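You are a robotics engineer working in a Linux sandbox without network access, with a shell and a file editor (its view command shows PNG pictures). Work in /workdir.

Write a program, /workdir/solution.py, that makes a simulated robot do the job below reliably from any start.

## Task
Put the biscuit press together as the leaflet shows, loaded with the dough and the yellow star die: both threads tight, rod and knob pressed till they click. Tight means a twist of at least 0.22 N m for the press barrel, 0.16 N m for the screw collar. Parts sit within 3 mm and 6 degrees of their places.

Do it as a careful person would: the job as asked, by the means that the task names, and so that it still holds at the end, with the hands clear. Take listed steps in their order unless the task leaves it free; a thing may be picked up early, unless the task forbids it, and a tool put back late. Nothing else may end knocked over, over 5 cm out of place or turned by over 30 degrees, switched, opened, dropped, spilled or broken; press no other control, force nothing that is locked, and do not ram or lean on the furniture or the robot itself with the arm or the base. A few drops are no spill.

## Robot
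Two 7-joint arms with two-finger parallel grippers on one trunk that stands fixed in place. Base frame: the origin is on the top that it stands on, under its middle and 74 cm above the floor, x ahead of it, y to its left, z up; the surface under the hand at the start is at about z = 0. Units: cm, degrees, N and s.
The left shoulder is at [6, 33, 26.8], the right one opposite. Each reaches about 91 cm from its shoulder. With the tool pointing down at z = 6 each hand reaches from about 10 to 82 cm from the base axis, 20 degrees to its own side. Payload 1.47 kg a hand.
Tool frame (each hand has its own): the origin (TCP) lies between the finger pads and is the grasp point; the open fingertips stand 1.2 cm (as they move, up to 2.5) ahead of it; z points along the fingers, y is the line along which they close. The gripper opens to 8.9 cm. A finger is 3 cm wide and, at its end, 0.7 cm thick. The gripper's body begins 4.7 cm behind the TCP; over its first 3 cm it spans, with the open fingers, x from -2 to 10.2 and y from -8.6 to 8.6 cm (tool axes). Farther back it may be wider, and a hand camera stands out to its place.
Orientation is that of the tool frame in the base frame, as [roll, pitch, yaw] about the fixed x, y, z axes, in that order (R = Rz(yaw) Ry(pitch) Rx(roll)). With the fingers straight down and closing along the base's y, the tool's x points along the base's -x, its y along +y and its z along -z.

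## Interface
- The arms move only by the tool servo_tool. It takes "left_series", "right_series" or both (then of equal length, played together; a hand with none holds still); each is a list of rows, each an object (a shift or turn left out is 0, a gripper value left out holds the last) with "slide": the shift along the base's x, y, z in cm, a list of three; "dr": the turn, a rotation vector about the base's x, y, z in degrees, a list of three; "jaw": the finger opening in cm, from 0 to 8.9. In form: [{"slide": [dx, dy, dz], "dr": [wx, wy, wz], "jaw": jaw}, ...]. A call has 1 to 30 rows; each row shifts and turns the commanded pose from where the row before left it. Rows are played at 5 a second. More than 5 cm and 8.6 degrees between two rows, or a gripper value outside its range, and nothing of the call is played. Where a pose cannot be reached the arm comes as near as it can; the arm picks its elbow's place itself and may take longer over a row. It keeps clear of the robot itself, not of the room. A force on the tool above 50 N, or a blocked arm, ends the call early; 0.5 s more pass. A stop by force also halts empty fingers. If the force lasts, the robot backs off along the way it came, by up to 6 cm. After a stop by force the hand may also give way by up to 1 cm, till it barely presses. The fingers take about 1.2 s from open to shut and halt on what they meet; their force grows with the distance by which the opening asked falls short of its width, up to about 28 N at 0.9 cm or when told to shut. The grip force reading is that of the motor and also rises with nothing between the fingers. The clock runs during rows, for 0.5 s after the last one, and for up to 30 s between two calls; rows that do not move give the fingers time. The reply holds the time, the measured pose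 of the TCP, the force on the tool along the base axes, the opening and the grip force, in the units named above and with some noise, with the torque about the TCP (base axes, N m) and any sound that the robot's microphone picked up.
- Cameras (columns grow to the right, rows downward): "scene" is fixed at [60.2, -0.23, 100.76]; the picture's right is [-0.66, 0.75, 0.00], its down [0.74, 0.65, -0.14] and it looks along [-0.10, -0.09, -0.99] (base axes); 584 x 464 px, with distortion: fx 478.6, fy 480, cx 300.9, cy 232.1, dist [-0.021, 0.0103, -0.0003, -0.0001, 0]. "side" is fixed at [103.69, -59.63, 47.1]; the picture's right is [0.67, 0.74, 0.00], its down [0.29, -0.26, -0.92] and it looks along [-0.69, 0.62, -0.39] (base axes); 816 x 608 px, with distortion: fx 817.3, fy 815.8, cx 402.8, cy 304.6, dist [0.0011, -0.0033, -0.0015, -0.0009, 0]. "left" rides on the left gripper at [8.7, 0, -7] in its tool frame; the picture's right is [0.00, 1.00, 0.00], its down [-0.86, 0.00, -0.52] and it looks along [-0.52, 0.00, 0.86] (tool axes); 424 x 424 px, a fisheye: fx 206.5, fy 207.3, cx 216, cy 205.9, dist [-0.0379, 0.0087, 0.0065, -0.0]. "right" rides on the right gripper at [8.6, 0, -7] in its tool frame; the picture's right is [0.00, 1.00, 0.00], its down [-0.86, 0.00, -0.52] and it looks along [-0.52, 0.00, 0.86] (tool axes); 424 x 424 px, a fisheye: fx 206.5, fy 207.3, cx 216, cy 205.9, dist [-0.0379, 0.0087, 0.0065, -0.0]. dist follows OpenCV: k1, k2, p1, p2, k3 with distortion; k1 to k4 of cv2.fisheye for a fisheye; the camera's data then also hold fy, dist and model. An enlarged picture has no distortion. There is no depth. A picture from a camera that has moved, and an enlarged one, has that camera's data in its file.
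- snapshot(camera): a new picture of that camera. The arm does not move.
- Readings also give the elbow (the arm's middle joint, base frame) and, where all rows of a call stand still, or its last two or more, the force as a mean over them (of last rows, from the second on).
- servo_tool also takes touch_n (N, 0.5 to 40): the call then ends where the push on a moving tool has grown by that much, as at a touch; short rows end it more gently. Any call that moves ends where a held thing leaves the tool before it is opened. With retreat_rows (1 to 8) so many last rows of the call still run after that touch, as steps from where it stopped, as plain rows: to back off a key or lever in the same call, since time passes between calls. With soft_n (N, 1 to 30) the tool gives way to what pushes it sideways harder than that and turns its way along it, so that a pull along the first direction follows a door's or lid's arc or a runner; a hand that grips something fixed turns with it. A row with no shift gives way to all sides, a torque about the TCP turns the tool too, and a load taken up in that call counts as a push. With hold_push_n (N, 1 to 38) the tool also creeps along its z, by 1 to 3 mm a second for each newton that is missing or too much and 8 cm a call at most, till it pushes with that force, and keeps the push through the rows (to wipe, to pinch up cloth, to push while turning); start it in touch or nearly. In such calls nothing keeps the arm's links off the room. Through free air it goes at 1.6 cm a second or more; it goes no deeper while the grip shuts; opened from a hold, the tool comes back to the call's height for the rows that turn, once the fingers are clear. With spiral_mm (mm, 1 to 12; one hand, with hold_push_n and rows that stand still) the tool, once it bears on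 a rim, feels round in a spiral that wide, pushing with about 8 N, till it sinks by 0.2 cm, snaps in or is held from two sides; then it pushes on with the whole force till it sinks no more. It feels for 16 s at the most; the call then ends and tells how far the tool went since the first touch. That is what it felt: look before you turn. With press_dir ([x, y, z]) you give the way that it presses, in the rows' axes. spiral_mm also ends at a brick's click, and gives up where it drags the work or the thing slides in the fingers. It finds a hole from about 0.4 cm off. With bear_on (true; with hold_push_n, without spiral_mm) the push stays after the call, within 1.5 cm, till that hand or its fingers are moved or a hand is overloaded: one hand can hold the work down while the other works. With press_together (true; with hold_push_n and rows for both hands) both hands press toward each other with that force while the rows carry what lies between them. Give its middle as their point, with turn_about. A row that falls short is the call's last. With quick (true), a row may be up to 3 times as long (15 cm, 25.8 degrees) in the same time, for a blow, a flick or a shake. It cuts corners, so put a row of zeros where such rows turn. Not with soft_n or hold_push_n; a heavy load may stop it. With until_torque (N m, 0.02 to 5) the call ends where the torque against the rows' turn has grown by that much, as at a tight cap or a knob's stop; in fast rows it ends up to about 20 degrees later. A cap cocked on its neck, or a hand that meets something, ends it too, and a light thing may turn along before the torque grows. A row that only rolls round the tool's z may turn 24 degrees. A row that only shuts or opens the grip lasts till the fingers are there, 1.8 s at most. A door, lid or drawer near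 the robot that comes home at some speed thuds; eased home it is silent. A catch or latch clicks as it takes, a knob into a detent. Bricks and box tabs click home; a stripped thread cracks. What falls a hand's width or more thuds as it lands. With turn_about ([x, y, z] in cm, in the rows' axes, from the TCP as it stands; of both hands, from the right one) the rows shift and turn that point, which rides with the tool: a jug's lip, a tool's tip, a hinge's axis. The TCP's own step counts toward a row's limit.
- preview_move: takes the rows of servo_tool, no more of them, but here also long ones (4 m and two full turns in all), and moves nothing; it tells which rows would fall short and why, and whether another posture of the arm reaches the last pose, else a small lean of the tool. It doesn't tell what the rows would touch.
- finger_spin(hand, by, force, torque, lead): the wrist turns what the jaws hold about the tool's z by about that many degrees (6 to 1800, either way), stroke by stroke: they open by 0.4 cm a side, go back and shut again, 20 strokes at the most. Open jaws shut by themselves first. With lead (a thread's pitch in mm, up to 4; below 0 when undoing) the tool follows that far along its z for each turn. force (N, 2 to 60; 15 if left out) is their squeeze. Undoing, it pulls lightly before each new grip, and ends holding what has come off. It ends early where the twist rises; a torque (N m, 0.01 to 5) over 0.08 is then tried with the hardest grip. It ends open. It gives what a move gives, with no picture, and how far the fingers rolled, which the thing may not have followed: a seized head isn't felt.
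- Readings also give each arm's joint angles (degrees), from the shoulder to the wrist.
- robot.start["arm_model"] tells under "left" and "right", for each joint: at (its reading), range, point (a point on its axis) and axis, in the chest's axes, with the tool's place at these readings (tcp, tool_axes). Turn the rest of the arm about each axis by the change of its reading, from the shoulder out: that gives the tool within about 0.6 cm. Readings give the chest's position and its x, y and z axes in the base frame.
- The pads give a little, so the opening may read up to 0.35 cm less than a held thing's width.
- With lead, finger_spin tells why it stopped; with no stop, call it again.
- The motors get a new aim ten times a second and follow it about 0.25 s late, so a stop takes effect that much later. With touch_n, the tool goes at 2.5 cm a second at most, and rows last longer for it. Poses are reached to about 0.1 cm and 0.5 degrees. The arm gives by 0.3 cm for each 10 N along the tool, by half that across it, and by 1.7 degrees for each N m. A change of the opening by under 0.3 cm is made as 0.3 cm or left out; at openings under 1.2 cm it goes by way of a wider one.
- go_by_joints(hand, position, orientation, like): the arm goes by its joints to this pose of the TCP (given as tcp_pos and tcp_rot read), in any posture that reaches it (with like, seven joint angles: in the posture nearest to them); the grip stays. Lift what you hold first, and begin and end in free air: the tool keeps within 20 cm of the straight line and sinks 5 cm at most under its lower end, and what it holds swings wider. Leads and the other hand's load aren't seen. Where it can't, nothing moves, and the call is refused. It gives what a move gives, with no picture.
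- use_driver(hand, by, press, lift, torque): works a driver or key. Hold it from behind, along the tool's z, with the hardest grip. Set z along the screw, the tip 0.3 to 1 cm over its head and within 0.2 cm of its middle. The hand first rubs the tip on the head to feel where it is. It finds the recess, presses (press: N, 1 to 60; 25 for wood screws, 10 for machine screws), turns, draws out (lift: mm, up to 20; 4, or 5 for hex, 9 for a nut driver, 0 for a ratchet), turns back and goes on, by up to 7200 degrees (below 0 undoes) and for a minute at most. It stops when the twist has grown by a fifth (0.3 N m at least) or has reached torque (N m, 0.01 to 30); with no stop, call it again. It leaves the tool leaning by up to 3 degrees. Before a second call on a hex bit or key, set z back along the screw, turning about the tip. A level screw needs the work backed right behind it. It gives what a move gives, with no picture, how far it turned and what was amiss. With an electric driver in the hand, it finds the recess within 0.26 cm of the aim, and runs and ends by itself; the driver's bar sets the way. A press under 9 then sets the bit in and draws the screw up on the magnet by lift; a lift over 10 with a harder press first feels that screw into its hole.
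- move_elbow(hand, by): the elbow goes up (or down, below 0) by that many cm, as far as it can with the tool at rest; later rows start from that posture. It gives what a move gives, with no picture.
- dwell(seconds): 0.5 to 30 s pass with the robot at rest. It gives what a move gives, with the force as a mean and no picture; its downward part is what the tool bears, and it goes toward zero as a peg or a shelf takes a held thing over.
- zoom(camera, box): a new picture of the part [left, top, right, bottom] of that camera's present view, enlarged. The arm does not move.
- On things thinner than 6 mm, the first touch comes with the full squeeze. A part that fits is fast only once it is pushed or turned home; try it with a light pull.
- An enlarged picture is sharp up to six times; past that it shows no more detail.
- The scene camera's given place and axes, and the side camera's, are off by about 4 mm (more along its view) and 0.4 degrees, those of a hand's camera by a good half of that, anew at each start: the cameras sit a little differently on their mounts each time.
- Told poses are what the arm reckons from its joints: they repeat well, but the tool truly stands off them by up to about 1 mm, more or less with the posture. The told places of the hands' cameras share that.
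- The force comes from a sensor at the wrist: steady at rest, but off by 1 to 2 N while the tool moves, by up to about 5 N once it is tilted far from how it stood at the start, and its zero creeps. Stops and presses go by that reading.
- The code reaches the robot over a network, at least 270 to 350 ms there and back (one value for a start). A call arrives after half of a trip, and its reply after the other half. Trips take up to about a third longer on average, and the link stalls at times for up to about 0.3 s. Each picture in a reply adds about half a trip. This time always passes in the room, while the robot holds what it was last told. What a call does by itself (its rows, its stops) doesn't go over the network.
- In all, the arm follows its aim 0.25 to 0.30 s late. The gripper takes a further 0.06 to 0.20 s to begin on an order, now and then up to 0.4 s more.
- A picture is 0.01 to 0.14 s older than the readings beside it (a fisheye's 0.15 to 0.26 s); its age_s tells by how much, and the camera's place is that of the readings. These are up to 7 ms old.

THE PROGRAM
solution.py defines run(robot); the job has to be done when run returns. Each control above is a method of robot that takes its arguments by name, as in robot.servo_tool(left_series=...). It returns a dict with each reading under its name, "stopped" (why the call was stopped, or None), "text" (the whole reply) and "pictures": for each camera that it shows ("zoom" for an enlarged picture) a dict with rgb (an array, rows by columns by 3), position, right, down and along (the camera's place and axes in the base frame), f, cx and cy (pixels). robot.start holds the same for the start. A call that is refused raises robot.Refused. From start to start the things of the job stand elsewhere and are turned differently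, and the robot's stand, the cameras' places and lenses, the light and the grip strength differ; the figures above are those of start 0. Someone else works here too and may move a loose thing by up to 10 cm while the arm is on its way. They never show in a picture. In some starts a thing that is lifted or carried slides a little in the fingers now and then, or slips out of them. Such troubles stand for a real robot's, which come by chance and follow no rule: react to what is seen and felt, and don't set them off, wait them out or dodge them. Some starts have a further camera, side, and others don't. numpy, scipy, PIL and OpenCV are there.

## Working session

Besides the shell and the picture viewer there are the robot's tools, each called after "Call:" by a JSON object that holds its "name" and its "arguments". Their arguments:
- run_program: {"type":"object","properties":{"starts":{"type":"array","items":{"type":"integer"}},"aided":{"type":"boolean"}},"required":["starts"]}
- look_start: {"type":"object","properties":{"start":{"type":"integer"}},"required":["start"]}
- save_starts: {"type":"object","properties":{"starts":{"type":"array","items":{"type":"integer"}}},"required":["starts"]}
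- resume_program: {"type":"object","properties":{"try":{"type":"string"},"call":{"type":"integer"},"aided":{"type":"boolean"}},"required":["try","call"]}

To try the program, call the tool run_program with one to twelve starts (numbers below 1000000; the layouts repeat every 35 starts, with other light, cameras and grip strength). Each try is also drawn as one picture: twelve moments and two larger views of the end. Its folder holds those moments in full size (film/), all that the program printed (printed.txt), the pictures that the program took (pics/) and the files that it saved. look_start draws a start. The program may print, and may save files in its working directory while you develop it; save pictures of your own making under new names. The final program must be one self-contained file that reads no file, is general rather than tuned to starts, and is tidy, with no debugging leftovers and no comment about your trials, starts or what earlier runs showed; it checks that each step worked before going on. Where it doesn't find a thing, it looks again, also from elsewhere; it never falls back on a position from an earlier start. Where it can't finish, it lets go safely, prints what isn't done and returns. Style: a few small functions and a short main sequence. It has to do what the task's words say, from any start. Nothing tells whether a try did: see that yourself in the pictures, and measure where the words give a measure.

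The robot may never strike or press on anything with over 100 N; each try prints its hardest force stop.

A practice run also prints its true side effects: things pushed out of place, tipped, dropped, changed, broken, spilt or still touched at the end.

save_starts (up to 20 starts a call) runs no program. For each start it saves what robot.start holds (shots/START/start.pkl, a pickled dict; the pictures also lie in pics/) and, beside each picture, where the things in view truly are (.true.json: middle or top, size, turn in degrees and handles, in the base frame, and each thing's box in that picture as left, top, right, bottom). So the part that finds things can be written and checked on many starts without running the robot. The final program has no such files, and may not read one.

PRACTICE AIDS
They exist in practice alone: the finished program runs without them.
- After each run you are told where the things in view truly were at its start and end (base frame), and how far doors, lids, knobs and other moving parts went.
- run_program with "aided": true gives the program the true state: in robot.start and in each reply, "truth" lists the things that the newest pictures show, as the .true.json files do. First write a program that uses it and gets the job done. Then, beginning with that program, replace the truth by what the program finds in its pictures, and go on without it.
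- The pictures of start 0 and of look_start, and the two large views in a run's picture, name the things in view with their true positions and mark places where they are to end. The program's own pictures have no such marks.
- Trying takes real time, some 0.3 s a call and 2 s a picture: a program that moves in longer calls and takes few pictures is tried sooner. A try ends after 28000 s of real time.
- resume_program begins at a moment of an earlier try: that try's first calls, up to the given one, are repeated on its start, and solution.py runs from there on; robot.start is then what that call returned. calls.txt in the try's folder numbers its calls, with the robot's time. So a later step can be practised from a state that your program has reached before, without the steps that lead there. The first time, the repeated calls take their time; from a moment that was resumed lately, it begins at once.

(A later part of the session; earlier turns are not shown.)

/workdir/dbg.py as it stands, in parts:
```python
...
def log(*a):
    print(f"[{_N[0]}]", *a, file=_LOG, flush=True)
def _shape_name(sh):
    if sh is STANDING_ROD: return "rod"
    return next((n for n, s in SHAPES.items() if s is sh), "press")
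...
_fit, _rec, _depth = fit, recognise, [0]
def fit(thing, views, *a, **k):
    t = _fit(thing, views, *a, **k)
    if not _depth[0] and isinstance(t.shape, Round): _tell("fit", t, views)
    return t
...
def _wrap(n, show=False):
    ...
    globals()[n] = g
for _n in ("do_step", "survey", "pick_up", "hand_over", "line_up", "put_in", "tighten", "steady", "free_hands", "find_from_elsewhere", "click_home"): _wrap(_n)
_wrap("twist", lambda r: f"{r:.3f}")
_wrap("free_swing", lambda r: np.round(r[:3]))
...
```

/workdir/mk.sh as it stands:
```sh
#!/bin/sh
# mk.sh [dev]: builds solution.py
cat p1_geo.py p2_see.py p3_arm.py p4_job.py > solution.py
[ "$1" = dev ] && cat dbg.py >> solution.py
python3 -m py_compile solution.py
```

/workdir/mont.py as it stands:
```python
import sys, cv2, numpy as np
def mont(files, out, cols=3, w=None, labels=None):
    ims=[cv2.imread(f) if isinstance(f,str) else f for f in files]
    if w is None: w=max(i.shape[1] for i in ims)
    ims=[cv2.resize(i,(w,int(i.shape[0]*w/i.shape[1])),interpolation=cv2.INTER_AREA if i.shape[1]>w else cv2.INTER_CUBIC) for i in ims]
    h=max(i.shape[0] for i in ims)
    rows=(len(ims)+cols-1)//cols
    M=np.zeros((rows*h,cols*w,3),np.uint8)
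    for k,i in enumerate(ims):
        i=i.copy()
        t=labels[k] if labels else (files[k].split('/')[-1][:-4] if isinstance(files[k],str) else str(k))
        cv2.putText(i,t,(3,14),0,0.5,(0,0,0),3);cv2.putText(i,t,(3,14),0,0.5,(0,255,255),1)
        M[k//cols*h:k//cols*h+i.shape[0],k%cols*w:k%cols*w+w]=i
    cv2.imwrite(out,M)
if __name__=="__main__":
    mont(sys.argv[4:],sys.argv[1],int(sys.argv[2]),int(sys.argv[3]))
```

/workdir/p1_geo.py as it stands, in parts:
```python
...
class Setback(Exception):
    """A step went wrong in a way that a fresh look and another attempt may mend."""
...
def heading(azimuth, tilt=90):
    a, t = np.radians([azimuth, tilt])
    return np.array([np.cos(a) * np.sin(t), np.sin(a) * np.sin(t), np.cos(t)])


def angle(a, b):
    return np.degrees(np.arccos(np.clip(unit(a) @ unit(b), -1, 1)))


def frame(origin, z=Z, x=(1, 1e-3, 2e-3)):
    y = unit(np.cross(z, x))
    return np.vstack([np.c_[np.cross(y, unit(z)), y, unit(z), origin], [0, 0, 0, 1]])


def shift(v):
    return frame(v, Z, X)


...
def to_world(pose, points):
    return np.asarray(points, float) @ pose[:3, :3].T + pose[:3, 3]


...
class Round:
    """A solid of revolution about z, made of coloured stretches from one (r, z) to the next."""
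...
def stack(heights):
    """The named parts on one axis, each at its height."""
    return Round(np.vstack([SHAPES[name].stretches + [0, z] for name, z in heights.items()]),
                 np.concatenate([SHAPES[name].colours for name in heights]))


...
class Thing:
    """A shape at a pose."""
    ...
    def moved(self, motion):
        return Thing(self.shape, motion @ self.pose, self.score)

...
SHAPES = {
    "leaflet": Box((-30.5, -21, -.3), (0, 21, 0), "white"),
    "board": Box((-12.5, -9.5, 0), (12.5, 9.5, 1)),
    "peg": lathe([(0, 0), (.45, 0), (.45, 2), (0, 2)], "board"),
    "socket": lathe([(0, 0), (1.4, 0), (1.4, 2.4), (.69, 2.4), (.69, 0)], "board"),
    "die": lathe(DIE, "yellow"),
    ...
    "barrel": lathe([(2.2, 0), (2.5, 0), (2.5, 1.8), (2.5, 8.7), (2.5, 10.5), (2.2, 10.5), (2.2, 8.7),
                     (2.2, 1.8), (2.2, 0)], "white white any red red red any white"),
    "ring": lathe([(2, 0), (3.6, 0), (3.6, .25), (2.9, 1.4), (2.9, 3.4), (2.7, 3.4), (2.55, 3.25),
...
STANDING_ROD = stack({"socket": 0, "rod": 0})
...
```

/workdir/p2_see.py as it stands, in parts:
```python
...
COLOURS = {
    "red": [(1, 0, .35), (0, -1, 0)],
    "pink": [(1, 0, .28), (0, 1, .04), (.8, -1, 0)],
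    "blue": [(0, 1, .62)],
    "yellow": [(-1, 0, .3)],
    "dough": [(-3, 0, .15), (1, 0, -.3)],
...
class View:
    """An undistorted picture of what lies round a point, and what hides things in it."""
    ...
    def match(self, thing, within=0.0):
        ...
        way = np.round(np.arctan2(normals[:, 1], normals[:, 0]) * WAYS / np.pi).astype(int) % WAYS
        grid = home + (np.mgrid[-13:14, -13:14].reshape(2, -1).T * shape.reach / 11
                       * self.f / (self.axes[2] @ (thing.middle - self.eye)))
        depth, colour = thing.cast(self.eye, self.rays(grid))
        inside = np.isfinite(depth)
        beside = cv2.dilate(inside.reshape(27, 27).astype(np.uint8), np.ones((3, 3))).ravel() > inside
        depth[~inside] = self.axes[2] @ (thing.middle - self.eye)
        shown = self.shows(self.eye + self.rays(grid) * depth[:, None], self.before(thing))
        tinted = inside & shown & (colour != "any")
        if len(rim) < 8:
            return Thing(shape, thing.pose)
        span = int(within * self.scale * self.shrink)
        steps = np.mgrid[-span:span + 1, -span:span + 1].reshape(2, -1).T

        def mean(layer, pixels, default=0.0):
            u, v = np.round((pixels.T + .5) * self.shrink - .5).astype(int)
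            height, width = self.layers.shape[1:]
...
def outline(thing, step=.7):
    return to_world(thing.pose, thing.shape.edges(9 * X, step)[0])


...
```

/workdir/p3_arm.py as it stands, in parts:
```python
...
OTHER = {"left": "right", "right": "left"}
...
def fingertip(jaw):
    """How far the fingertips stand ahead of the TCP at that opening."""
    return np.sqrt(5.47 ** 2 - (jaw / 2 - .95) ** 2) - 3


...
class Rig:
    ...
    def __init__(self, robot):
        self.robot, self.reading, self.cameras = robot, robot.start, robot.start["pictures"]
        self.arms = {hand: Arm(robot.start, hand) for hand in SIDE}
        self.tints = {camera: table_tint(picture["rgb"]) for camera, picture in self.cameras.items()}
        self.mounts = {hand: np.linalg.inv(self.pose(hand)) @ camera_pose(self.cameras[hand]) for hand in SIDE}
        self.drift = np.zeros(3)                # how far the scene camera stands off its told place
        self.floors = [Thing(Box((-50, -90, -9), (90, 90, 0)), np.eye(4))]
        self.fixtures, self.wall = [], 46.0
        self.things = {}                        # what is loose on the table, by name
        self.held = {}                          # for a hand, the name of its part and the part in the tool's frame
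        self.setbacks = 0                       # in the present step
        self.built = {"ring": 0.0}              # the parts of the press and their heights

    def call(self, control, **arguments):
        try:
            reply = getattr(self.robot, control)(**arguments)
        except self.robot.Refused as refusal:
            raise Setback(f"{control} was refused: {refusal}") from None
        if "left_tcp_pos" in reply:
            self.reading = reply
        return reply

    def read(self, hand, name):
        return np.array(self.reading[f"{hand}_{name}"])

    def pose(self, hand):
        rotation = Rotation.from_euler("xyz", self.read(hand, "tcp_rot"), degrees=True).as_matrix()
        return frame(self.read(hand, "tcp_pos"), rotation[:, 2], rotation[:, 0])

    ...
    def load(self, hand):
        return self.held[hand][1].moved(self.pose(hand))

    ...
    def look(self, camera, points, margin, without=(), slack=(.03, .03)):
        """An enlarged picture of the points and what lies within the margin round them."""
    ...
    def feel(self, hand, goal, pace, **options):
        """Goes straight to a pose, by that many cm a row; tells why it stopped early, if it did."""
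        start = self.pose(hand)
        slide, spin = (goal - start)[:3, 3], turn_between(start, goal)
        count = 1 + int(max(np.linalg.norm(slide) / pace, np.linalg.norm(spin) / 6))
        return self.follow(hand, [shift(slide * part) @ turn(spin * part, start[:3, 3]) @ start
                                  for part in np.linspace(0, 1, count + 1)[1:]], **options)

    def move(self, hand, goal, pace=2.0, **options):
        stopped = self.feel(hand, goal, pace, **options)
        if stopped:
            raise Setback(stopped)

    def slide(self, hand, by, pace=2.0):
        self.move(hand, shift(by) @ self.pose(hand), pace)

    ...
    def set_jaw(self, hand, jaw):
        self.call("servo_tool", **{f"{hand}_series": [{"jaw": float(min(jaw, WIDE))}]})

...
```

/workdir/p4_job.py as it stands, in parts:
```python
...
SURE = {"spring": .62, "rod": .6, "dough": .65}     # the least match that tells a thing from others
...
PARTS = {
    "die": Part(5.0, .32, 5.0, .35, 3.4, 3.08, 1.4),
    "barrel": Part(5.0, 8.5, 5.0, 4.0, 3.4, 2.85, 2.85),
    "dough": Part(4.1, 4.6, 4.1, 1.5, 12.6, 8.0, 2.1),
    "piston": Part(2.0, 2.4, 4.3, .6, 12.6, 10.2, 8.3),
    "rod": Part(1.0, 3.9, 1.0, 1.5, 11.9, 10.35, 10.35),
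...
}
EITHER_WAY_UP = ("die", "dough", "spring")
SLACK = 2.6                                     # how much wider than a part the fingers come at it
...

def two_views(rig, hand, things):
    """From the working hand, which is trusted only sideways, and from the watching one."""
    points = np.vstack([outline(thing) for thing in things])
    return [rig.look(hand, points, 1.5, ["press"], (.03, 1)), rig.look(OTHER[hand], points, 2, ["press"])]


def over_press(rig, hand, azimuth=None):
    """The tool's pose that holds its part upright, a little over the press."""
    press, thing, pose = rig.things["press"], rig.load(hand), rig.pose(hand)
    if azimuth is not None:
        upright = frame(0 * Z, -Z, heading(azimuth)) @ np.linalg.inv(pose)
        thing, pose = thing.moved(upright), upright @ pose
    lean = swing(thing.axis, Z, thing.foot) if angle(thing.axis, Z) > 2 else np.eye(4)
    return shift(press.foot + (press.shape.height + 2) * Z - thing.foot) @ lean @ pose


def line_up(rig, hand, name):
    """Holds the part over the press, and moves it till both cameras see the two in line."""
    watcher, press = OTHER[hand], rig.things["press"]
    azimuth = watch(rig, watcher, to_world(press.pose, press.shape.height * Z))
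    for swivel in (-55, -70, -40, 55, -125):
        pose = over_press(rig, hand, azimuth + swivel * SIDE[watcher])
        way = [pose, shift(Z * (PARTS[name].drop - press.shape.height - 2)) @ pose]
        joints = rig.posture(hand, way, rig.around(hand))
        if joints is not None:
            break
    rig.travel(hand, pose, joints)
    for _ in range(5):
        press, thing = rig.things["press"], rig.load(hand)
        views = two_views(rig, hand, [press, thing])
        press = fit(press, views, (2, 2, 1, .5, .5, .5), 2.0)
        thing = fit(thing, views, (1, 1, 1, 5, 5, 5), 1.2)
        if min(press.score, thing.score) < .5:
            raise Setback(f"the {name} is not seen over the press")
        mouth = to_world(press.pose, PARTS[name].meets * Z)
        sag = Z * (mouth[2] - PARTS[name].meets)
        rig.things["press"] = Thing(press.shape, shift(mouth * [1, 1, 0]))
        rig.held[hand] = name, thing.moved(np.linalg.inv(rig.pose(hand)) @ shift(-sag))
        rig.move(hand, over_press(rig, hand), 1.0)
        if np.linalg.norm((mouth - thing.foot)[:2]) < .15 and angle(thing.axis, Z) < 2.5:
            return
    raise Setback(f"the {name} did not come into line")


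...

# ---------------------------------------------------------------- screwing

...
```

```bash
cd /workdir && L=runs/014_start5/log.txt; wc -l $L; awk '/> tighten/{f=1} f' $L | sed 's/ q \[[^]]*\]//' | cut -c1-170 | head -120
```

```text
407 runs/014_start5/log.txt
[88] > tighten ['barrel']
[88] > steady ['barrel']
[88]    easiest -> ('left', 'z', array([-0.  , -0.91, -0.42]), 'x', array([-0.  , -0.42,  0.91]), array([   9.,   21.,    0.,  133.,   86.,   64., -150.])) 0.1s
[89] t147 L jaw 8.9 [34.98 37.99 31.99] F [-0.2  0.  -0.3] Mz 0.0 op 8.87 0.1   
[90] t149 L joints [42.34 18.72 21.83] F [ 0.3  0.9 -0.8] Mz -0.01 op 8.87 0.1   
[91] t152 L joints [46.89  7.71  8.8 ] F [ 1.2  1.  -1.5] Mz -0.17 op 8.87 0.0   
[92]    fit press sc 0.83 foot [47.1  -4.15  0.  ] tilt 0.0 err [0.3  0.05 0.  ] true tilt 0 ['092_left']
[92]    easiest -> ('left', 'z', array([-0.  , -0.91, -0.42]), 'x', array([-0.  , -0.42,  0.91]), array([  16.,   26.,    0.,  129.,   93.,   61., -152.])) 0.1s
[93] t154 L jaw 8.9 [46.87  7.7   8.87] F [ 1.1  1.4 -1.8] Mz -0.15 op 8.87 0.1   
[94] t155 L joints [47.07  3.01  6.53] F [ 1.8  1.6 -1. ] Mz -0.26 op 8.87 0.0   
[95]    fit press sc 0.82 foot [47.14 -4.07  0.  ] tilt 0.0 err [0.34 0.13 0.  ] true tilt 0 ['095_left']
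[96] t157 L 1 rows [47.22  1.7   5.92] F [ 1.2  1.5 -1. ] Mz -0.17 op 8.87 0.0   
[97] t160 L 13 rows [47.04 -2.9   3.76] F [ 1.3  1.5 -1.4] Mz -0.19 op 8.87 0.0   
[98] t163 L jaw 0.0 [47.05 -2.91  3.8 ] F [ 1.4  1.5 -1. ] Mz -0.18 op 5.8 27.2   
[99] t164 R jaw 6.6 [ 34.99 -38.03  32.01] F [-0.1  0.2  0.3] Mz 0.0 op 6.61 0.1   
[99]    free_swing -> [ -30.  -90. -150.] 0.0s
[99]    free_swing -> [ -30.  -70. -130.] 0.0s
[99]    free_swing -> [ -50. -110. -150.] 0.0s
[99]    free_swing -> [ -30.  -50. -110.] 0.0s
[99]    free_swing -> [ -70. -130. -150.] 0.0s
[100] t167 R joints [ 47.01 -12.76  19.59] F [-0.1  0.3  0.9] Mz -0.05 op 6.61 0.1   
[101] t173 R 22 rows [47.05 -5.08 11.84] F [0.  0.4 0.9] Mz -0.04 op 6.61 0.1   
[102] t176 R 11 rows [47.81 -4.55 11.89] F [-0.1  0.5  0.7] Mz -0.01 op 6.61 0.1   
[104] t179 R jaw 0.0 [47.79 -4.61 11.87] F [-0.8 -0.4  1. ] Mz -0.04 op 4.96 26.5   
[105] t188 R 30 rows [46.83 -5.02 11.83] F [-1.3  0.4  3.5] Mz -0.01 op 4.96 27.1   
[106] t193 R 19 rows [46.3  -4.55 11.82] F [ 0.2 -1.9  3.9] Mz 0.0 op 4.96 27.0   
[107]    twist -> 0.036 0.0s
[108] t196 R jaw 6.6 [46.31 -4.57 11.81] F [0.  0.2 0.4] Mz -0.01 op 6.55 0.0   
[109] t202 R 21 rows [47.76 -4.5  11.73] F [-0.2  0.3  0.9] Mz -0.04 op 6.55 0.1   
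[111] t205 R jaw 0.0 [47.74 -4.55 11.73] F [-1.  -1.1  1.2] Mz -0.02 op 4.99 26.9   
[112] t215 R 30 rows [46.83 -4.96 11.64] F [-0.6 -1.1  0.9] Mz 0.02 op 4.99 27.2   
[113] t220 R 19 rows [46.28 -4.53 11.61] F [-0.1 -1.7  0.5] Mz 0.03 op 4.99 26.9   
[114]    twist -> 0.037 0.0s
[115] t223 R jaw 6.6 [46.29 -4.45 11.63] F [0.  0.  0.7] Mz 0.02 op 6.61 0.0   
[116] t228 R 21 rows [47.81 -4.56 11.58] F [-0.4  0.3  1.1] Mz -0.05 op 6.61 0.0   
[118] t232 R jaw 0.0 [47.79 -4.57 11.59] F [-1.4 -0.3  1.5] Mz -0.03 op 4.96 26.8   
[119] t241 R 30 rows [46.79 -5.02 11.57] F [-0.1  0.4  0.8] Mz -0.01 op 4.96 27.1   
[120] t246 R 19 rows [46.25 -4.57 11.56] F [ 0.3 -0.2  0.6] Mz 0.03 op 4.96 27.4   
[121]    twist -> 0.048 0.0s
[122] t249 R jaw 6.6 [46.24 -4.5  11.64] F [0.  0.2 0.5] Mz 0.0 op 6.55 0.2   
[123] t254 R 21 rows [47.9  -4.54 11.44] F [-0.3  0.3  0.8] Mz -0.03 op 6.55 0.0   
[125] t258 R jaw 0.0 [47.88 -4.66 11.5 ] F [-0.8 -0.3  1.4] Mz -0.04 op 4.96 27.1   
[126] t260 R 30 rows [47.8  -4.65 11.5 ] F [-0.7 -0.3  0.9] Mz -0.05 op 4.96 26.9  STOP stopped in row 3 (right hand): the torque grew by the amount asked; the commanded 
[127]    twist -> 0.043 0.0s
[128] t270 R 30 rows [46.71 -4.95 11.44] F [-0.3 -0.1  0.9] Mz 0.03 op 4.96 27.0   
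[129] t274 R 16 rows [46.25 -4.52 11.49] F [-1.6  0.   0.5] Mz 0.03 op 4.96 27.0   
[130]    twist -> 0.058 0.0s
[131] t277 R jaw 6.6 [46.24 -4.51 11.48] F [-0.1  0.3  0.6] Mz -0.02 op 6.55 0.0   
[132] t282 R 20 rows [47.87 -4.63 11.41] F [-0.1  0.1  1. ] Mz -0.05 op 6.55 0.1   
[134] t285 R jaw 0.0 [47.86 -4.59 11.41] F [-0.1  0.4  1.2] Mz -0.02 op 4.99 27.4   
[135] t294 R 30 rows [46.82 -5.02 11.39] F [0.2 0.9 1. ] Mz 0.0 op 4.99 27.2   
[136] t298 R 19 rows [46.24 -4.56 11.4 ] F [-0.6  0.7  0.7] Mz 0.05 op 4.99 27.3   
[137]    twist -> 0.052 0.0s
[138] t301 R jaw 6.6 [46.24 -4.55 11.41] F [0.3 0.1 0.5] Mz 0.02 op 6.61 0.2   
[139] t306 R 20 rows [47.77 -4.52 11.34] F [0.  0.4 0.9] Mz 0.0 op 6.61 0.1   
[141] t310 R jaw 0.0 [47.79 -4.55 11.36] F [-0.1  0.3  1. ] Mz -0.01 op 4.96 27.5   
[142] t317 R 30 rows [46.82 -5.   11.27] F [-0.2  0.6  1.2] Mz 0.04 op 4.96 26.8   
[143] t322 R 19 rows [46.27 -4.55 11.23] F [-0.2  0.3  0.6] Mz 0.04 op 4.96 27.3   
[144]    twist -> 0.049 0.0s
[145] t324 R jaw 6.6 [46.26 -4.56 11.23] F [0.2 0.1 0.6] Mz 0.01 op 6.55 0.0   
[146] t329 R 20 rows [47.83 -4.57 11.19] F [0.2 0.1 0.6] Mz -0.02 op 6.55 0.0   
[148] t333 R jaw 0.0 [47.86 -4.61 11.2 ] F [-0.2  0.1  1. ] Mz 0.01 op 4.93 27.2   
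[149] t341 R 30 rows [46.83 -5.   11.17] F [-0.3 -0.5  0.7] Mz 0.01 op 4.93 26.6   
[150] t346 R 19 rows [46.25 -4.54 11.17] F [-1.5 -0.3  0.5] Mz 0.04 op 4.93 27.3   
[151]    twist -> 0.016 0.0s
[152] t349 R jaw 6.6 [46.27 -4.53 11.2 ] F [0.1 0.3 0.4] Mz 0.0 op 6.55 0.1   
[153] t354 R 21 rows [47.78 -4.51 11.13] F [0.1 0.5 0.8] Mz -0.01 op 6.55 0.1   
[155] t358 R jaw 0.0 [47.78 -4.52 11.15] F [0.  0.2 1. ] Mz 0.02 op 4.99 26.9   
[156] t365 R 30 rows [47.07 -5.   11.09] F [0.  0.3 0.9] Mz -0.07 op 4.99 27.4  STOP stopped in row 26 (right hand): the torque grew by the amount asked; the commanded po
[157]    twist -> 0.010 0.0s
[158] t367 R 25 rows [47.02 -5.02 11.09] F [0.2 0.7 1.3] Mz -0.29 op 4.99 26.7  STOP stopped in row 2 (right hand): the torque grew by the amount asked; the commanded pos
[159]    twist -> 0.381 0.0s
[160] t370 R jaw 6.6 [47.03 -5.01 11.08] F [0.2 0.6 0.9] Mz -0.02 op 6.61 0.1   
[161] t371 R 1 rows [47.06 -5.02 11.08] F [0.4 0.6 0.9] Mz 0.0 op 6.61 0.1   
[163] t375 R jaw 0.0 [47.02 -5.   11.09] F [0.  0.1 0.8] Mz -0.02 op 4.99 27.0   
[164] t376 R 25 rows [46.99 -5.03 11.1 ] F [0.2 0.5 1.4] Mz -0.23 op 4.99 26.6  STOP stopped in row 2 (right hand): the torque grew by the amount asked; the commanded pos
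[165]    twist -> 0.190 0.0s
[166] t379 R 1 rows [46.94 -5.02 11.1 ] F [-0.1  0.   1. ] Mz 0.13 op 4.99 26.6   
[167]    twist -> 0.174 0.0s
[168] t381 R 1 rows [46.97 -4.96 11.12] F [-1.3  0.2  3.5] Mz 0.55 op 4.99 27.0   
[169]    twist -> 0.454 0.0s
[170] t384 R jaw 6.6 [47.05 -5.03 10.99] F [0.2 0.4 0.7] Mz -0.01 op 6.61 0.0   
[171] t386 R 1 rows [47.07 -5.   11.08] F [0.2 0.5 0.8] Mz -0.02 op 6.61 0.1   
[172] t388 R 6 rows [ 47.07 -12.75  18.83] F [0.3 0.5 0.8] Mz 0.0 op 6.61 0.0   
[173] t390 R joints [ 35.03 -38.02  31.99] F [0.3 0.1 0.2] Mz 0.01 op 6.61 0.1   
[174] t392 L jaw 8.9 [47.03 -2.82  3.82] F [ 1.5  0.9 -1.5] Mz -0.21 op 8.87 0.0   
[175] t394 L 5 rows [47.22  5.34  7.68] F [ 1.4  1.2 -1.1] Mz -0.18 op 8.87 0.1   
[175] > do_step ['dough']
[175] > survey ['press', 'dough']
[176] t396 L joints [43.07 17.52 21.86] F [ 0.6  0.7 -0.4] Mz -0.04 op 8.87 0.1   
[177] t399 L joints [34.99 37.95 31.98] F [ 0.2  0.  -0.5] Mz 0.01 op 8.87 0.1   
[179]    rec press sc 0.91 foot [47.06 -4.45 -0.12] tilt 0.0 err [ 0.06 -0.25 -0.12] true tilt 0 ['179_scene']
[180]    rec dough sc 0.85 foot [ 40.11 -26.47   0.37] tilt 0.0 err [ 0.01 -0.27 -0.63] true tilt 0 ['180_scene']
[180] > pick_up ['dough']
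[180]    easiest -> ('right', 'z', array([-0., -0., -1.]), 'x', array([ 1., -0., -0.]), array([ 11., -23.,   0., 140.,  -0.,  63.,  11.])) 0.2s
[181] t403 R joints [ 40.32 -26.35  22.47] F [ 0.4 -0.1  0.5] Mz 0.0 op 6.61 0.1   
[182]    rec dough sc 0.84 foot [ 40.08 -26.27   0.8 ] tilt 0.0 err [-0.02 -0.07 -0.2 ] true tilt 0 ['182_right']
[182]    easiest -> ('right', 'z', array([ 0., -0., -1.]), 'x', array([ 1., -0.,  0.]), array([ 11., -16.,   0., 150.,  -0.,  46.,  11.])) 0.2s
[183] t406 R joints [ 40.16 -26.29  13.53] F [ 0.2 -0.3  0.3] Mz 0.0 op 6.61 0.1   
[184]    rec dough sc 0.80 foot [ 40.14 -26.26   1.07] tilt 0.0 err [ 0.04 -0.06  0.07] true tilt 0 ['182_right', '184_right']
[184]    easiest -> ('right', 'z', array([ 0., -0., -1.]), 'x', array([ 1., -0.,  0.]), array([ 11., -14.,   0., 150.,  -0.,  44.,  11.])) 0.2s
[185] t408 R joints [ 40.11 -26.25  12.56] F [ 0.2 -0.1  0.3] Mz 0.01 op 6.61 0.0   
[186] t411 R 12 rows [ 40.11 -26.25   7.97] F [ 0.4 -0.1  0.6] Mz 0.01 op 6.61 0.0   
[187] t413 R jaw 3.5 [ 40.12 -26.26   8.02] F [ 0.8 -0.2  1.4] Mz 0.01 op 3.65 3.5   
[188] t416 R 10 rows [ 40.06 -26.3   17.  ] F [ 0.3 -0.1 -0.5] Mz 0.0 op 3.65 3.1   
[188] > put_in ['right', 'dough']
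[188] > line_up ['right', 'dough']
[189] t417 L jaw 8.9 [34.99 37.95 31.98] F [ 0.  -0.1 -0.1] Mz 0.01 op 8.87 0.1   
[190] t420 L joints [47.25 12.16 28.21] F [0.2 0.8 0. ] Mz -0.02 op 8.87 0.0   
[191] t422 R joints [ 40.03 -26.26  25.99] F [ 0.3 -0.1 -0.5] Mz 0.0 op 3.65 2.6   
[192] t424 R joints [47.05 -4.5  26.09] F [ 0.4 -0.2 -0.6] Mz 0.01 op 3.65 3.1   
[193] t425 R joints [47.11 -4.5  21.63] F [ 0.3 -0.1 -0.5] Mz 0.01 op 3.65 3.0   
[195]    fit press sc 0.88 foot [46.88 -4.41 -0.04] tilt 0.6 err [-0.13 -0.22 -0.04] true tilt 0 ['194_right', '195_left']
[195]    fit dough sc 0.80 foot [47.   -4.92 14.65] tilt 0.9 err [-0.15 -0.54  0.05] true tilt 0 ['194_right', '195_left']
[196] t429 R 1 rows [46.86 -3.99 21.6 ] F [ 0.3  0.  -0.5] Mz 0.0 op 3.65 3.3   
[198]    fit press sc 0.88 foot [46.88 -4.41 -0.04] tilt 0.5 err [-0.13 -0.22 -0.04] true tilt 0 ['197_right', '198_left']
[198]    fit dough sc 0.81 foot [46.78 -4.44 14.58] tilt 1.1 err [-0.18 -0.45  0.07] true tilt 0 ['197_right', '198_left']
[199] t431 R 1 rows [46.86 -4.   21.59] F [ 0.3 -0.1 -0.5] Mz 0.01 op 3.65 3.2   
[200] t439 R 30 rows [46.87 -4.   17.03] F [ 0.2 -0.1 -0.4] Mz -0.01 op 3.65 2.6   
[201] t443 R 17 rows [46.88 -4.02 15.07] F [-0.2 -0.3  0.8] Mz -0.01 op 3.65 2.8  STOP stopped in row 16 (right hand): the force on the tool changed by as much as was ask
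```

```bash
cd /workdir && L=runs/014_start5/log.txt; awk '/^\[20[1-9]\]|^\[2[1-5][0-9]\]|^\[26[0-9]\]/' $L | sed 's/ q \[[^]]*\]//' | grep -v easiest | cut -c1-190 | head -100
```

```text
[201] t443 R 17 rows [46.88 -4.02 15.07] F [-0.2 -0.3  0.8] Mz -0.01 op 3.65 2.8  STOP stopped in row 16 (right hand): the force on the tool changed by as much as was asked; the commanded po
[202] t444 R 1 rows [46.88 -4.04 15.12] F [ 0.3 -0.1 -0.5] Mz 0.0 op 3.65 3.0   
[203] t446 R jaw 6.1 [46.89 -4.   15.14] F [0.3 0.  0.3] Mz 0.0 op 6.12 0.1   
[204] t448 R 4 rows [46.86 -4.02 21.62] F [ 0.2 -0.1  0.4] Mz 0.01 op 6.12 0.0   
[206]    fit press sc 0.88 foot [46.9  -4.41 -0.06] tilt 0.5 err [-0.11 -0.22 -0.06] true tilt 0 ['205_right', '206_left']
[206] > do_step ['piston']
[206] > survey ['press', 'piston']
[207] t452 L joints [35.   37.97 32.05] F [ 0.3  0.1 -0.4] Mz 0.01 op 8.87 0.0   
[208] t454 R joints [ 34.96 -38.04  31.97] F [0.3 0.  0.6] Mz 0.01 op 6.12 0.1   
[210]    rec press sc 0.88 foot [47.08 -4.44 -0.09] tilt 0.0 err [ 0.08 -0.24 -0.09] true tilt 0 ['210_scene']
[211]    rec piston sc 0.93 foot [55.1   9.25  0.43] tilt 0.0 err [-0.   -0.25 -0.57] true tilt 0 ['211_scene']
[211] > pick_up ['piston']
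[212] t459 L jaw 4.6 [35.04 37.94 32.03] F [ 0.4  0.2 -0.3] Mz 0.0 op 4.55 0.1   
[213] t461 L joints [55.22  9.09 20.06] F [ 0.8  0.  -0.1] Mz -0.01 op 4.55 0.0   
[214]    rec piston sc 0.89 foot [55.05  9.74  1.13] tilt 0.0 err [-0.05  0.24  0.13] true tilt 0 ['214_left']
[215] t464 L joints [54.99  9.78 11.02] F [ 0.3 -0.2 -0.7] Mz 0.01 op 4.55 0.0   
[216]    rec piston sc 0.89 foot [55.11  9.75  1.29] tilt 0.0 err [0.01 0.25 0.29] true tilt 0 ['214_left', '216_left']
[217] t466 L joints [54.94  9.72 10.04] F [ 0.3 -0.1 -0.3] Mz 0.01 op 4.55 0.0   
[218] t469 L 11 rows [54.92  9.8   5.83] F [0.2 0.5 0. ] Mz 0.01 op 4.55 0.1   
[219] t471 L jaw 0.0 [54.92  9.8   5.89] F [ 0.2  0.1 -0.2] Mz 0.0 op 1.97 27.8   
[220] t474 L 10 rows [54.92  9.76 14.89] F [ 0.1  0.2 -0.4] Mz 0.0 op 1.97 27.8   
[220] > put_in ['left', 'piston']
[220] > line_up ['left', 'piston']
[221] t476 R jaw 8.9 [ 34.97 -38.01  31.96] F [0.2 0.1 0.4] Mz 0.01 op 8.87 0.0   
[222] t479 R joints [ 47.13 -21.19  28.29] F [-0.1  0.3  0.5] Mz -0.03 op 8.87 0.1   
[223] t480 L joints [54.99  9.84 25.96] F [ 0.4  0.1 -0.5] Mz 0.0 op 1.97 28.2   
[224] t482 L joints [47.14 -4.35 26.07] F [ 0.3  0.  -0.1] Mz 0.0 op 1.97 28.1   
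[225] t484 L joints [47.12 -4.48 19.52] F [-0.7 -0.1  0. ] Mz 0.01 op 1.97 27.9   
[227]    fit press sc 0.88 foot [46.94 -3.81 -0.2 ] tilt 0.5 err [-0.06  0.41 -0.2 ] true tilt 0 ['226_left', '227_right']
[227]    fit piston sc 0.78 foot [47.2  -4.17 14.56] tilt 0.3 err [ 0.01  0.43 -0.14] true tilt 0 ['226_left', '227_right']
[228] t487 L 1 rows [46.87 -3.97 19.38] F [-0.1  0.1 -0.4] Mz 0.0 op 1.97 28.0   
[230]    fit press sc 0.84 foot [46.93 -3.85 -0.18] tilt 0.6 err [-0.07  0.37 -0.18] true tilt 0 ['229_left', '230_right']
[230]    fit piston sc 0.78 foot [46.96 -3.68 14.42] tilt 0.4 err [-0.03  0.42 -0.08] true tilt 0 ['229_left', '230_right']
[231] t489 L 1 rows [46.75 -4.05 19.39] F [ 0.1  0.  -0.3] Mz 0.0 op 1.97 27.7   
[232] t496 L 30 rows [46.84 -4.05 14.96] F [ 0.7 -0.3  1.2] Mz 0.0 op 1.97 27.9   
[233] t498 L 2 rows [46.89 -4.08 14.87] F [ 1.3 -0.5  4. ] Mz 0.0 op 1.97 28.2   
[234] t499 L 1 rows [46.84 -4.04 14.87] F [ 1.  -1.4  3.1] Mz 0.02 op 1.97 27.9   
[235] t500 L jaw 4.0 [46.83 -4.06 14.8 ] F [ 0.4 -0.2  3.4] Mz 0.01 op 4.03 0.0   
[236] t502 L 3 rows [46.7  -4.04 19.3 ] F [-0.4 -0.5 -0.1] Mz 0.01 op 3.97 0.1   
[238]    fit press sc 0.85 foot [46.8  -3.74 -0.24] tilt 0.5 err [-0.01  0.37 -0.24] true tilt 0 ['237_left', '238_right']
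[238] > do_step ['rod']
[238] > survey ['press', 'rod']
[239] t506 L joints [35.09 37.91 31.97] F [ 0.1  0.1 -0.5] Mz 0.01 op 3.97 0.1   
[240] t509 R joints [ 34.97 -38.03  31.96] F [0.4 0.  0.3] Mz 0.01 op 8.87 0.0   
[242]    rec press sc 0.90 foot [46.93 -4.38 -0.1 ] tilt 0.0 err [ 0.13 -0.28 -0.1 ] true tilt 0 ['242_scene']
[243]    rec rod sc 0.72 foot [37.77 20.45  0.91] tilt 0.0 err [ 0.07 -0.35 -0.14] true tilt 0 ['243_scene']
[243] > pick_up ['rod']
[244] t514 L joints [37.77 20.5  26.96] F [ 0.1 -0.2 -0.2] Mz 0.01 op 3.97 0.0   
[245]    rec rod sc 0.76 foot [37.6 21.   1.1] tilt 0.0 err [-0.1   0.2   0.05] true tilt 0 ['245_left']
[246] t517 L joints [37.57 21.08 17.98] F [-0.2 -0.2 -0.3] Mz 0.0 op 3.97 0.0   
[247]    rec rod sc 0.77 foot [37.59 21.04  1.06] tilt 0.0 err [-0.11  0.24  0.01] true tilt 0 ['245_left', '247_left']
[248] t520 L joints [37.62 21.06 16.96] F [ 0.2 -0.2 -0.1] Mz 0.01 op 3.97 0.0   
[249] t526 L 25 rows [37.57 21.05  7.46] F [ 0.4 -0.1 -0.2] Mz 0.01 op 3.97 0.1   
[250] t528 L jaw 0.0 [37.58 21.03  7.47] F [ 0.  -0.5 -0.1] Mz 0.01 op 0.99 27.7   
[251] t530 L 10 rows [37.56 21.05 16.52] F [-0.1  0.  -0.5] Mz 0.0 op 0.99 27.6   
[251] > put_in ['left', 'rod']
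[251] > line_up ['left', 'rod']
[252] t532 R jaw 8.9 [ 34.99 -38.01  31.96] F [0.3 0.2 0.3] Mz 0.01 op 8.87 0.1   
[253] t534 R joints [ 47.01 -21.05  28.22] F [0.1 0.8 1. ] Mz -0.01 op 8.87 0.2   
[254] t537 L joints [46.9  -4.33 21.05] F [ 0.1  0.2 -0.2] Mz 0.01 op 0.99 27.8   
[256]    fit press sc 0.86 foot [46.81 -3.78 -0.23] tilt 0.6 err [ 0.    0.34 -0.23] true tilt 0 ['255_left', '256_right']
[256]    fit rod sc 0.42 foot [46.89 -5.12 15.09] tilt 1.6 err [ 0.03 -0.76  0.43] true tilt 0 ['255_left', '256_right']
[256] SETBACK in line_up the rod is not seen over the press
[256] > free_hands []
[257] t540 R jaw 8.9 [ 46.99 -21.08  28.24] F [0.4 0.7 0.8] Mz 0.02 op 8.87 0.0   
[258] t544 L 11 rows [46.99 -4.42 31.04] F [-0.2 -0.2 -0.3] Mz 0.01 op 0.99 27.6   
[258] > do_step ['rod']
[258] > survey ['press', 'rod']
[259] t546 L joints [34.97 38.   31.95] F [ 0.1 -0.1 -0.3] Mz 0.01 op 0.99 27.9   
[260] t549 R joints [ 34.93 -38.05  31.99] F [ 0.2  0.3 -0.1] Mz 0.01 op 8.87 0.1   
[262]    rec press sc 0.91 foot [46.94 -4.38 -0.09] tilt 0.0 err [ 0.14 -0.28 -0.09] true tilt 0 ['262_scene']
[262] > put_in ['left', 'rod']
[262] > line_up ['left', 'rod']
[263] t551 R jaw 8.9 [ 34.95 -38.02  32.01] F [ 0.4  0.4 -0.1] Mz 0.01 op 8.87 0.1   
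[264] t554 R joints [ 47.03 -21.    28.31] F [0.3 0.5 0.5] Mz 0.0 op 8.87 0.0   
[265] t557 L joints [46.97 -4.33 21.01] F [ 0.  -0.4 -0.1] Mz 0.01 op 0.99 27.8   
[267]    fit press sc 0.85 foot [46.82 -3.76 -0.25] tilt 0.7 err [ 0.01  0.36 -0.25] true tilt 0 ['266_left', '267_right']
[267]    fit rod sc 0.44 foot [46.93 -5.11 15.01] tilt 1.0 err [ 0.   -0.67  0.46] true tilt 0 ['266_left', '267_right']
[267] SETBACK in line_up the rod is not seen over the press
[267] > free_hands []
[268] t560 R jaw 8.9 [ 47.   -21.08  28.31] F [0.3 0.7 0.6] Mz 0.0 op 8.87 0.1   
[269] t564 L 11 rows [46.92 -4.38 31.09] F [ 0.4 -0.1 -0.4] Mz 0.0 op 0.99 27.6   
[269] > do_step ['rod']
[269] > survey ['press', 'rod']
```

```bash
cd /workdir && python3 mont.py v/m.png 2 600 runs/014_start5/o255_left.jpg runs/014_start5/o256_right.jpg
```

```text
(no output)
```

View /workdir/v/m.png

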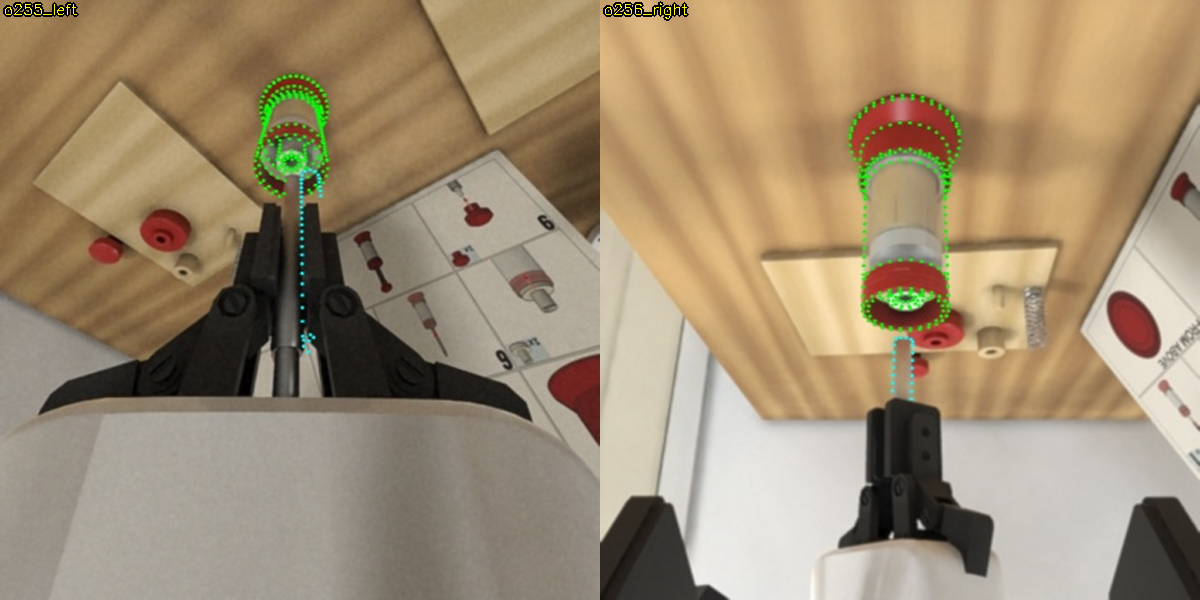

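```bash
cd /workdir && ls runs/014_start5/pics | grep -v json | sed -n '1,200p' | tr '\n' ' ' | cut -c1-900; cat runs/014_start5/calls.txt | sed -n 254,257p | cut -c1-200
```

```text
000_left.png 000_right.png 000_scene.png 000_side.png 006_zoom.png 008_zoom.png 009_zoom.png 010_zoom.png 011_zoom.png 012_zoom.png 014_zoom.png 015_zoom.png 016_zoom.png 017_zoom.png 018_zoom.png 019_zoom.png 021_zoom.png 026_zoom.png 029_zoom.png 040_zoom.png 041_zoom.png 043_zoom.png 044_zoom.png 051_zoom.png 052_zoom.png 057_zoom.png 058_zoom.png 059_zoom.png 063_zoom.png 065_zoom.png 077_zoom.png 080_zoom.png 093_zoom.png 094_zoom.png 096_zoom.png 097_zoom.png 104_zoom.png 105_zoom.png 109_zoom.png 110_zoom.png 115_zoom.png 118_zoom.png 216_zoom.png 217_zoom.png 218_zoom.png 220_zoom.png 223_zoom.png 233_zoom.png 234_zoom.png 237_zoom.png 238_zoom.png 245_zoom.png 246_zoom.png 250_zoom.png 251_zoom.png 252_zoom.png 255_zoom.png 257_zoom.png 268_zoom.png 269_zoom.png 271_zoom.png 272_zoom.png 280_zoom.png 281_zoom.png 284_zoom.png 285_zoom.png 286_zoom.png 288_zoom.png 290_zoom.png 2
254 537.2 s go_by_joints
255 537.6 s zoom
256 538.3 s zoom
257 539.8 s servo_tool
```

```bash
cd /workdir && python3 - <<'E'
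s=open('p4_job.py').read()
a=s.index("def two_views("); b=s.index("def over_press(")
s=s[:a]+'''def two_views(rig, hand, points):
    """From the working hand, which is trusted only sideways, and from the watching one."""
    return [rig.look(hand, points, 1.5, ["press"], (.03, 1)), rig.look(OTHER[hand], points, 2, ["press"])]


'''+s[b:]
a=s.index("    for _ in range(5):\n        press, thing = rig.things[\"press\"], rig.load(hand)"); b=s.index("# ---------------------------------------------------------------- screwing")
s=s[:a]+'''    for look in range(6):
        press, thing = rig.things["press"], rig.load(hand)
        points = np.vstack([outline(press), outline(thing)])
        views = two_views(rig, hand, points[abs(points[:, 2] - press.shape.height + 1) < (9 if look else 30)])
        press = fit(press, views, (2, 2, 1, .5, .5, .5), .6 if look else 2)
        thing = max(fit(thing, views, (.5, .5, 1, 5, 5, 5), .4), fit(thing, views, (1, 1, 1, 9, 9, 9), 1.5),
                    key=lambda found: found.score - .1 * np.linalg.norm(found.middle - thing.middle))
        if press.score < .5 or thing.score < SURE.get(name, .76) - .3:
            raise Setback(f"the {name} is not seen over the press")
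        mouth = to_world(press.pose, PARTS[name].meets * Z)
        sag = Z * (mouth[2] - PARTS[name].meets)
        rig.things["press"] = Thing(press.shape, shift(mouth * [1, 1, 0]))
        rig.held[hand] = name, thing.moved(np.linalg.inv(rig.pose(hand)) @ shift(-sag))
        if look and np.linalg.norm((mouth - thing.foot)[:2]) < .2 and angle(thing.axis, Z) < 3:
            return
        rig.move(hand, over_press(rig, hand), 1.0)
    raise Setback(f"the {name} did not come into line")


def lower(rig, hand, name):
    """Feels the part down into its place; where it catches on the rim, tries a little beside."""
    part, above, height = PARTS[name], over_press(rig, hand), rig.things["press"].shape.height + 2
    for k in range(16):
        beside = shift(.075 * np.sqrt(k) * heading(137.5 * k)) @ above
        rig.move(hand, shift(Z * (part.meets + .6 - height)) @ beside, .5, touch_n=5)
        rig.feel(hand, shift(Z * (part.drop - .3 - height)) @ beside, .12, touch_n=4)
        if rig.load(hand).foot[2] < max(part.meets - .5, part.drop + .5):
            return
        rig.slide(hand, .5 * Z)
    raise Setback(f"the {name} caught on the way in")


def press_down(rig, hand, depth):
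    """Presses down in short steps till a click is heard; tells whether one was."""
    for _ in range(int(depth / .2)):
        if "snap" in rig.sounds or rig.read(hand, "ft_force")[2] > 40:
            break
        rig.slide(hand, -.2 * Z)
    return "snap" in rig.sounds


def ease_off(rig, hand):
    rig.slide(hand, Z * (.05 + .03 * max(rig.read(hand, "ft_force")[2], 0)))


def poke(rig, hand, name, click=False):
    """Pushes on the middle of the part with the shut fingertips."""
    press, sideways = rig.things["press"], rig.pose(hand)[:3, 0]
    top = press.foot + Z * (rig.built[name] + SHAPES[name].height + fingertip(0))
    rig.set_jaw(hand, 0)
    rig.move(hand, frame(top + 2.5 * Z, -Z, sideways))
    rig.feel(hand, frame(top, -Z, sideways), .15, touch_n=5)
    if click:
        press_down(rig, hand, 3)
    rig.slide(hand, 3 * Z)


def seen_in_place(rig, hand, name):
    """The part as the two cameras see it, in the frame of the rest of the press."""
    press = rig.things["press"]
    views = two_views(rig, hand, outline(press))
    rest = fit(Thing(stack({k: z for k, z in rig.built.items() if k != name}), press.pose), views, (1, 1, 1, .5, .5, .5), 1)
    solid = rest.shape.colours != "glass"
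    for view in views:
        view.screens = view.screens + [Thing(Round(rest.shape.stretches[solid], rest.shape.colours[solid]), rest.pose)]
    thing = fit(Thing(SHAPES[name], rest.pose @ shift(rig.built[name] * Z)), views, (.3, .3, 1, 5, 5, 5), .8)
    return thing.moved(np.linalg.inv(rest.pose))


def put_in(rig, hand, name):
    part = PARTS[name]
    line_up(rig, hand, name)
    above, rig.sounds = rig.pose(hand), ""
    lower(rig, hand, name)
    if name in CLICKS:
        press_down(rig, hand, 2)
    ease_off(rig, hand)
    rig.set_jaw(hand, part.width + 2)
    del rig.held[hand]
    rig.built[name] = part.seat
    rig.things["press"] = Thing(stack(rig.built), rig.things["press"].pose)
    rig.move(hand, shift(Z * max(0, rig.things["press"].shape.height + 4.5 - above[2, 3])) @ above)
    if name in CLICKS and "snap" not in rig.sounds:
        poke(rig, hand, name, True)
    seen_in_place(rig, hand, name)


'''+s[b:]
s=s.replace('''EITHER_WAY_UP = ("die", "dough", "spring")''','''EITHER_WAY_UP, CLICKS = ("die", "dough", "spring"), ("rod", "knob")''')
open('p4_job.py','w').write(s)
s=open('p3_arm.py').read()
s=s.replace('''            self.reading = reply
''','''            self.reading = reply
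        self.sounds += str(reply.get("heard") or "")
''').replace('''        self.setbacks = 0 ''','''        self.sounds = ""
        self.setbacks = 0 ''')
open('p3_arm.py','w').write(s)
s=open('p1_geo.py').read()
s=s.replace('"white white any red red red any white"','"white white glass red red red glass white"')
open('p1_geo.py','w').write(s)
s=open('p2_see.py').read()
s=s.replace('(colour != "any")','np.isin(colour, list(COLOURS))')
open('p2_see.py','w').write(s)
d=open('dbg.py').read()
d=d.replace('"click_home"','"lower", "poke", "press_down"')
d=d.replace('''_wrap("twist"''','''_wrap("seen_in_place", lambda r: f"sc {r.score:.2f} foot {r.foot} tilt {angle(r.axis, Z):.1f}")
_wrap("twist"''')
d=d.replace('''def fit(thing, views, *a, **k):
    t = _fit(thing, views, *a, **k)
''','''_vinit = View.__init__
def _init(self, picture, tint, point, *a, **k):
    _vinit(self, picture, tint, point, *a, **k); self.made = (picture, tint, point)
View.__init__ = _init
def _plain(t):
    s = t.shape
    return ("box", s.low, s.high, t.pose) if isinstance(s, Box) else (_shape_name(s) if s is not STANDING_ROD else "press", s.stretches, s.colours, t.pose)
_SAVED = set()
def _dump(thing, views, a, t):
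    for v in views:
        if v.tag not in _SAVED:
            _SAVED.add(v.tag); p, tint, point = v.made
            _pk.dump(({**p, "rgb": cv2.imencode(".jpg", p["rgb"], [1, 97])[1]}, tint, point, v.slack), open(f"v{v.tag}.pkl", "wb"))
    with open("fits.pkl", "ab") as f:
        _pk.dump(dict(n=_N[0], thing=_plain(thing), out=_plain(t), score=t.score, args=a, truth=dict(_TRUTH), views=[(v.tag, [_plain(x) for x in v.screens]) for v in views]), f)
def fit(thing, views, *a, **k):
    t = _fit(thing, views, *a, **k)
    if not _depth[0] and isinstance(t.shape, Round): _dump(thing, views, a, t)
''')
open('dbg.py','w').write(d)
E
cat > lg.sh <<'E'
#!/bin/sh
# lg.sh RUN FROM TO [width]: compact log between call numbers
awk -v a=$2 -v b=$3 '{n=substr($1,2)+0} n>=a && n<=b' runs/$1/log.txt | sed 's/ q \[[^]]*\]//; s/  */ /g; s/\[ /[/g; s/stopped in row//; s/the force on the tool changed.*/TOUCH/; s/the torque grew.*/TORQUE/; s/true tilt/tt/; s/(right hand)://; s/(left hand)://' | grep -v "easiest\|free_swing" | cut -c1-${4:-150}
E
sh mk.sh dev
```

```text
(no output)
```

Call:
{"name": "run_program", "arguments": {"starts": [5], "aided": true}}

```text
start 5: the program ran to its end; ended at 1138 s after 536 calls; force stops 0; side effects: none; picture: runs/015_start5/film.png
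truly, at the start (base frame, cm): press foot ring middle [46.7, -4.3, 1.7], turned 65.0 degrees; star die middle [50.4, -27.8, 2.4], turned 95.0 degrees; chilled dough log middle [40.1, -26.2, 4.1], turned 73.0 degrees; piston middle [55.1, 9.5, 2.8], turned 9.0 degrees; long spring middle [35.0, 12.5, 3.8], turned 76.0 degrees; press barrel middle [42.7, -35.1, 3.5], turned 84.0 degrees; plunger rod middle [37.7, 20.8, 6.3], turned 95.0 degrees; screw collar middle [43.7, 18.3, 2.3], turned -30.0 degrees; palm knob middle [45.9, 27.7, 1.6], turned 166.0 degrees; plunger board middle [46.0, 16.5, 1.7], turned 95.0 degrees; biscuit press leaflet middle [19.4, 0.0, 13.3], turned 93.0 degrees; flower die middle [53.9, -21.5, 2.4], turned 95.0 degrees; die board middle [45.9, -28.3, 1.0], turned 95.0 degrees; heart die middle [54.9, -33.5, 2.4], turned 95.0 degrees
truly, at the end (base frame, cm): press foot ring middle [47.1, -4.3, 1.7], turned 58.0 degrees; star die middle [47.0, -4.2, 1.8], turned -146.0 degrees; chilled dough log middle [47.0, -4.2, 5.2], turned 108.0 degrees; piston middle [47.1, -4.3, 10.1], turned -33.0 degrees; long spring middle [47.0, -4.3, 16.5], turned 36.0 degrees; press barrel middle [47.1, -4.3, 7.4], turned -100.0 degrees; plunger rod middle [47.1, -4.3, 15.6], turned 58.0 degrees; screw collar middle [47.1, -4.3, 12.5], turned 123.0 degrees; palm knob middle [47.1, -4.3, 21.2], turned 133.0 degrees; die board middle [45.9, -28.3, 1.0], turned 95.0 degrees; heart die middle [54.9, -33.5, 2.4], turned 95.0 degrees; flower die middle [53.9, -21.5, 2.4], turned 95.0 degrees; plunger board middle [46.0, 16.6, 1.7], turned 94.0 degrees
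The press is together.
```

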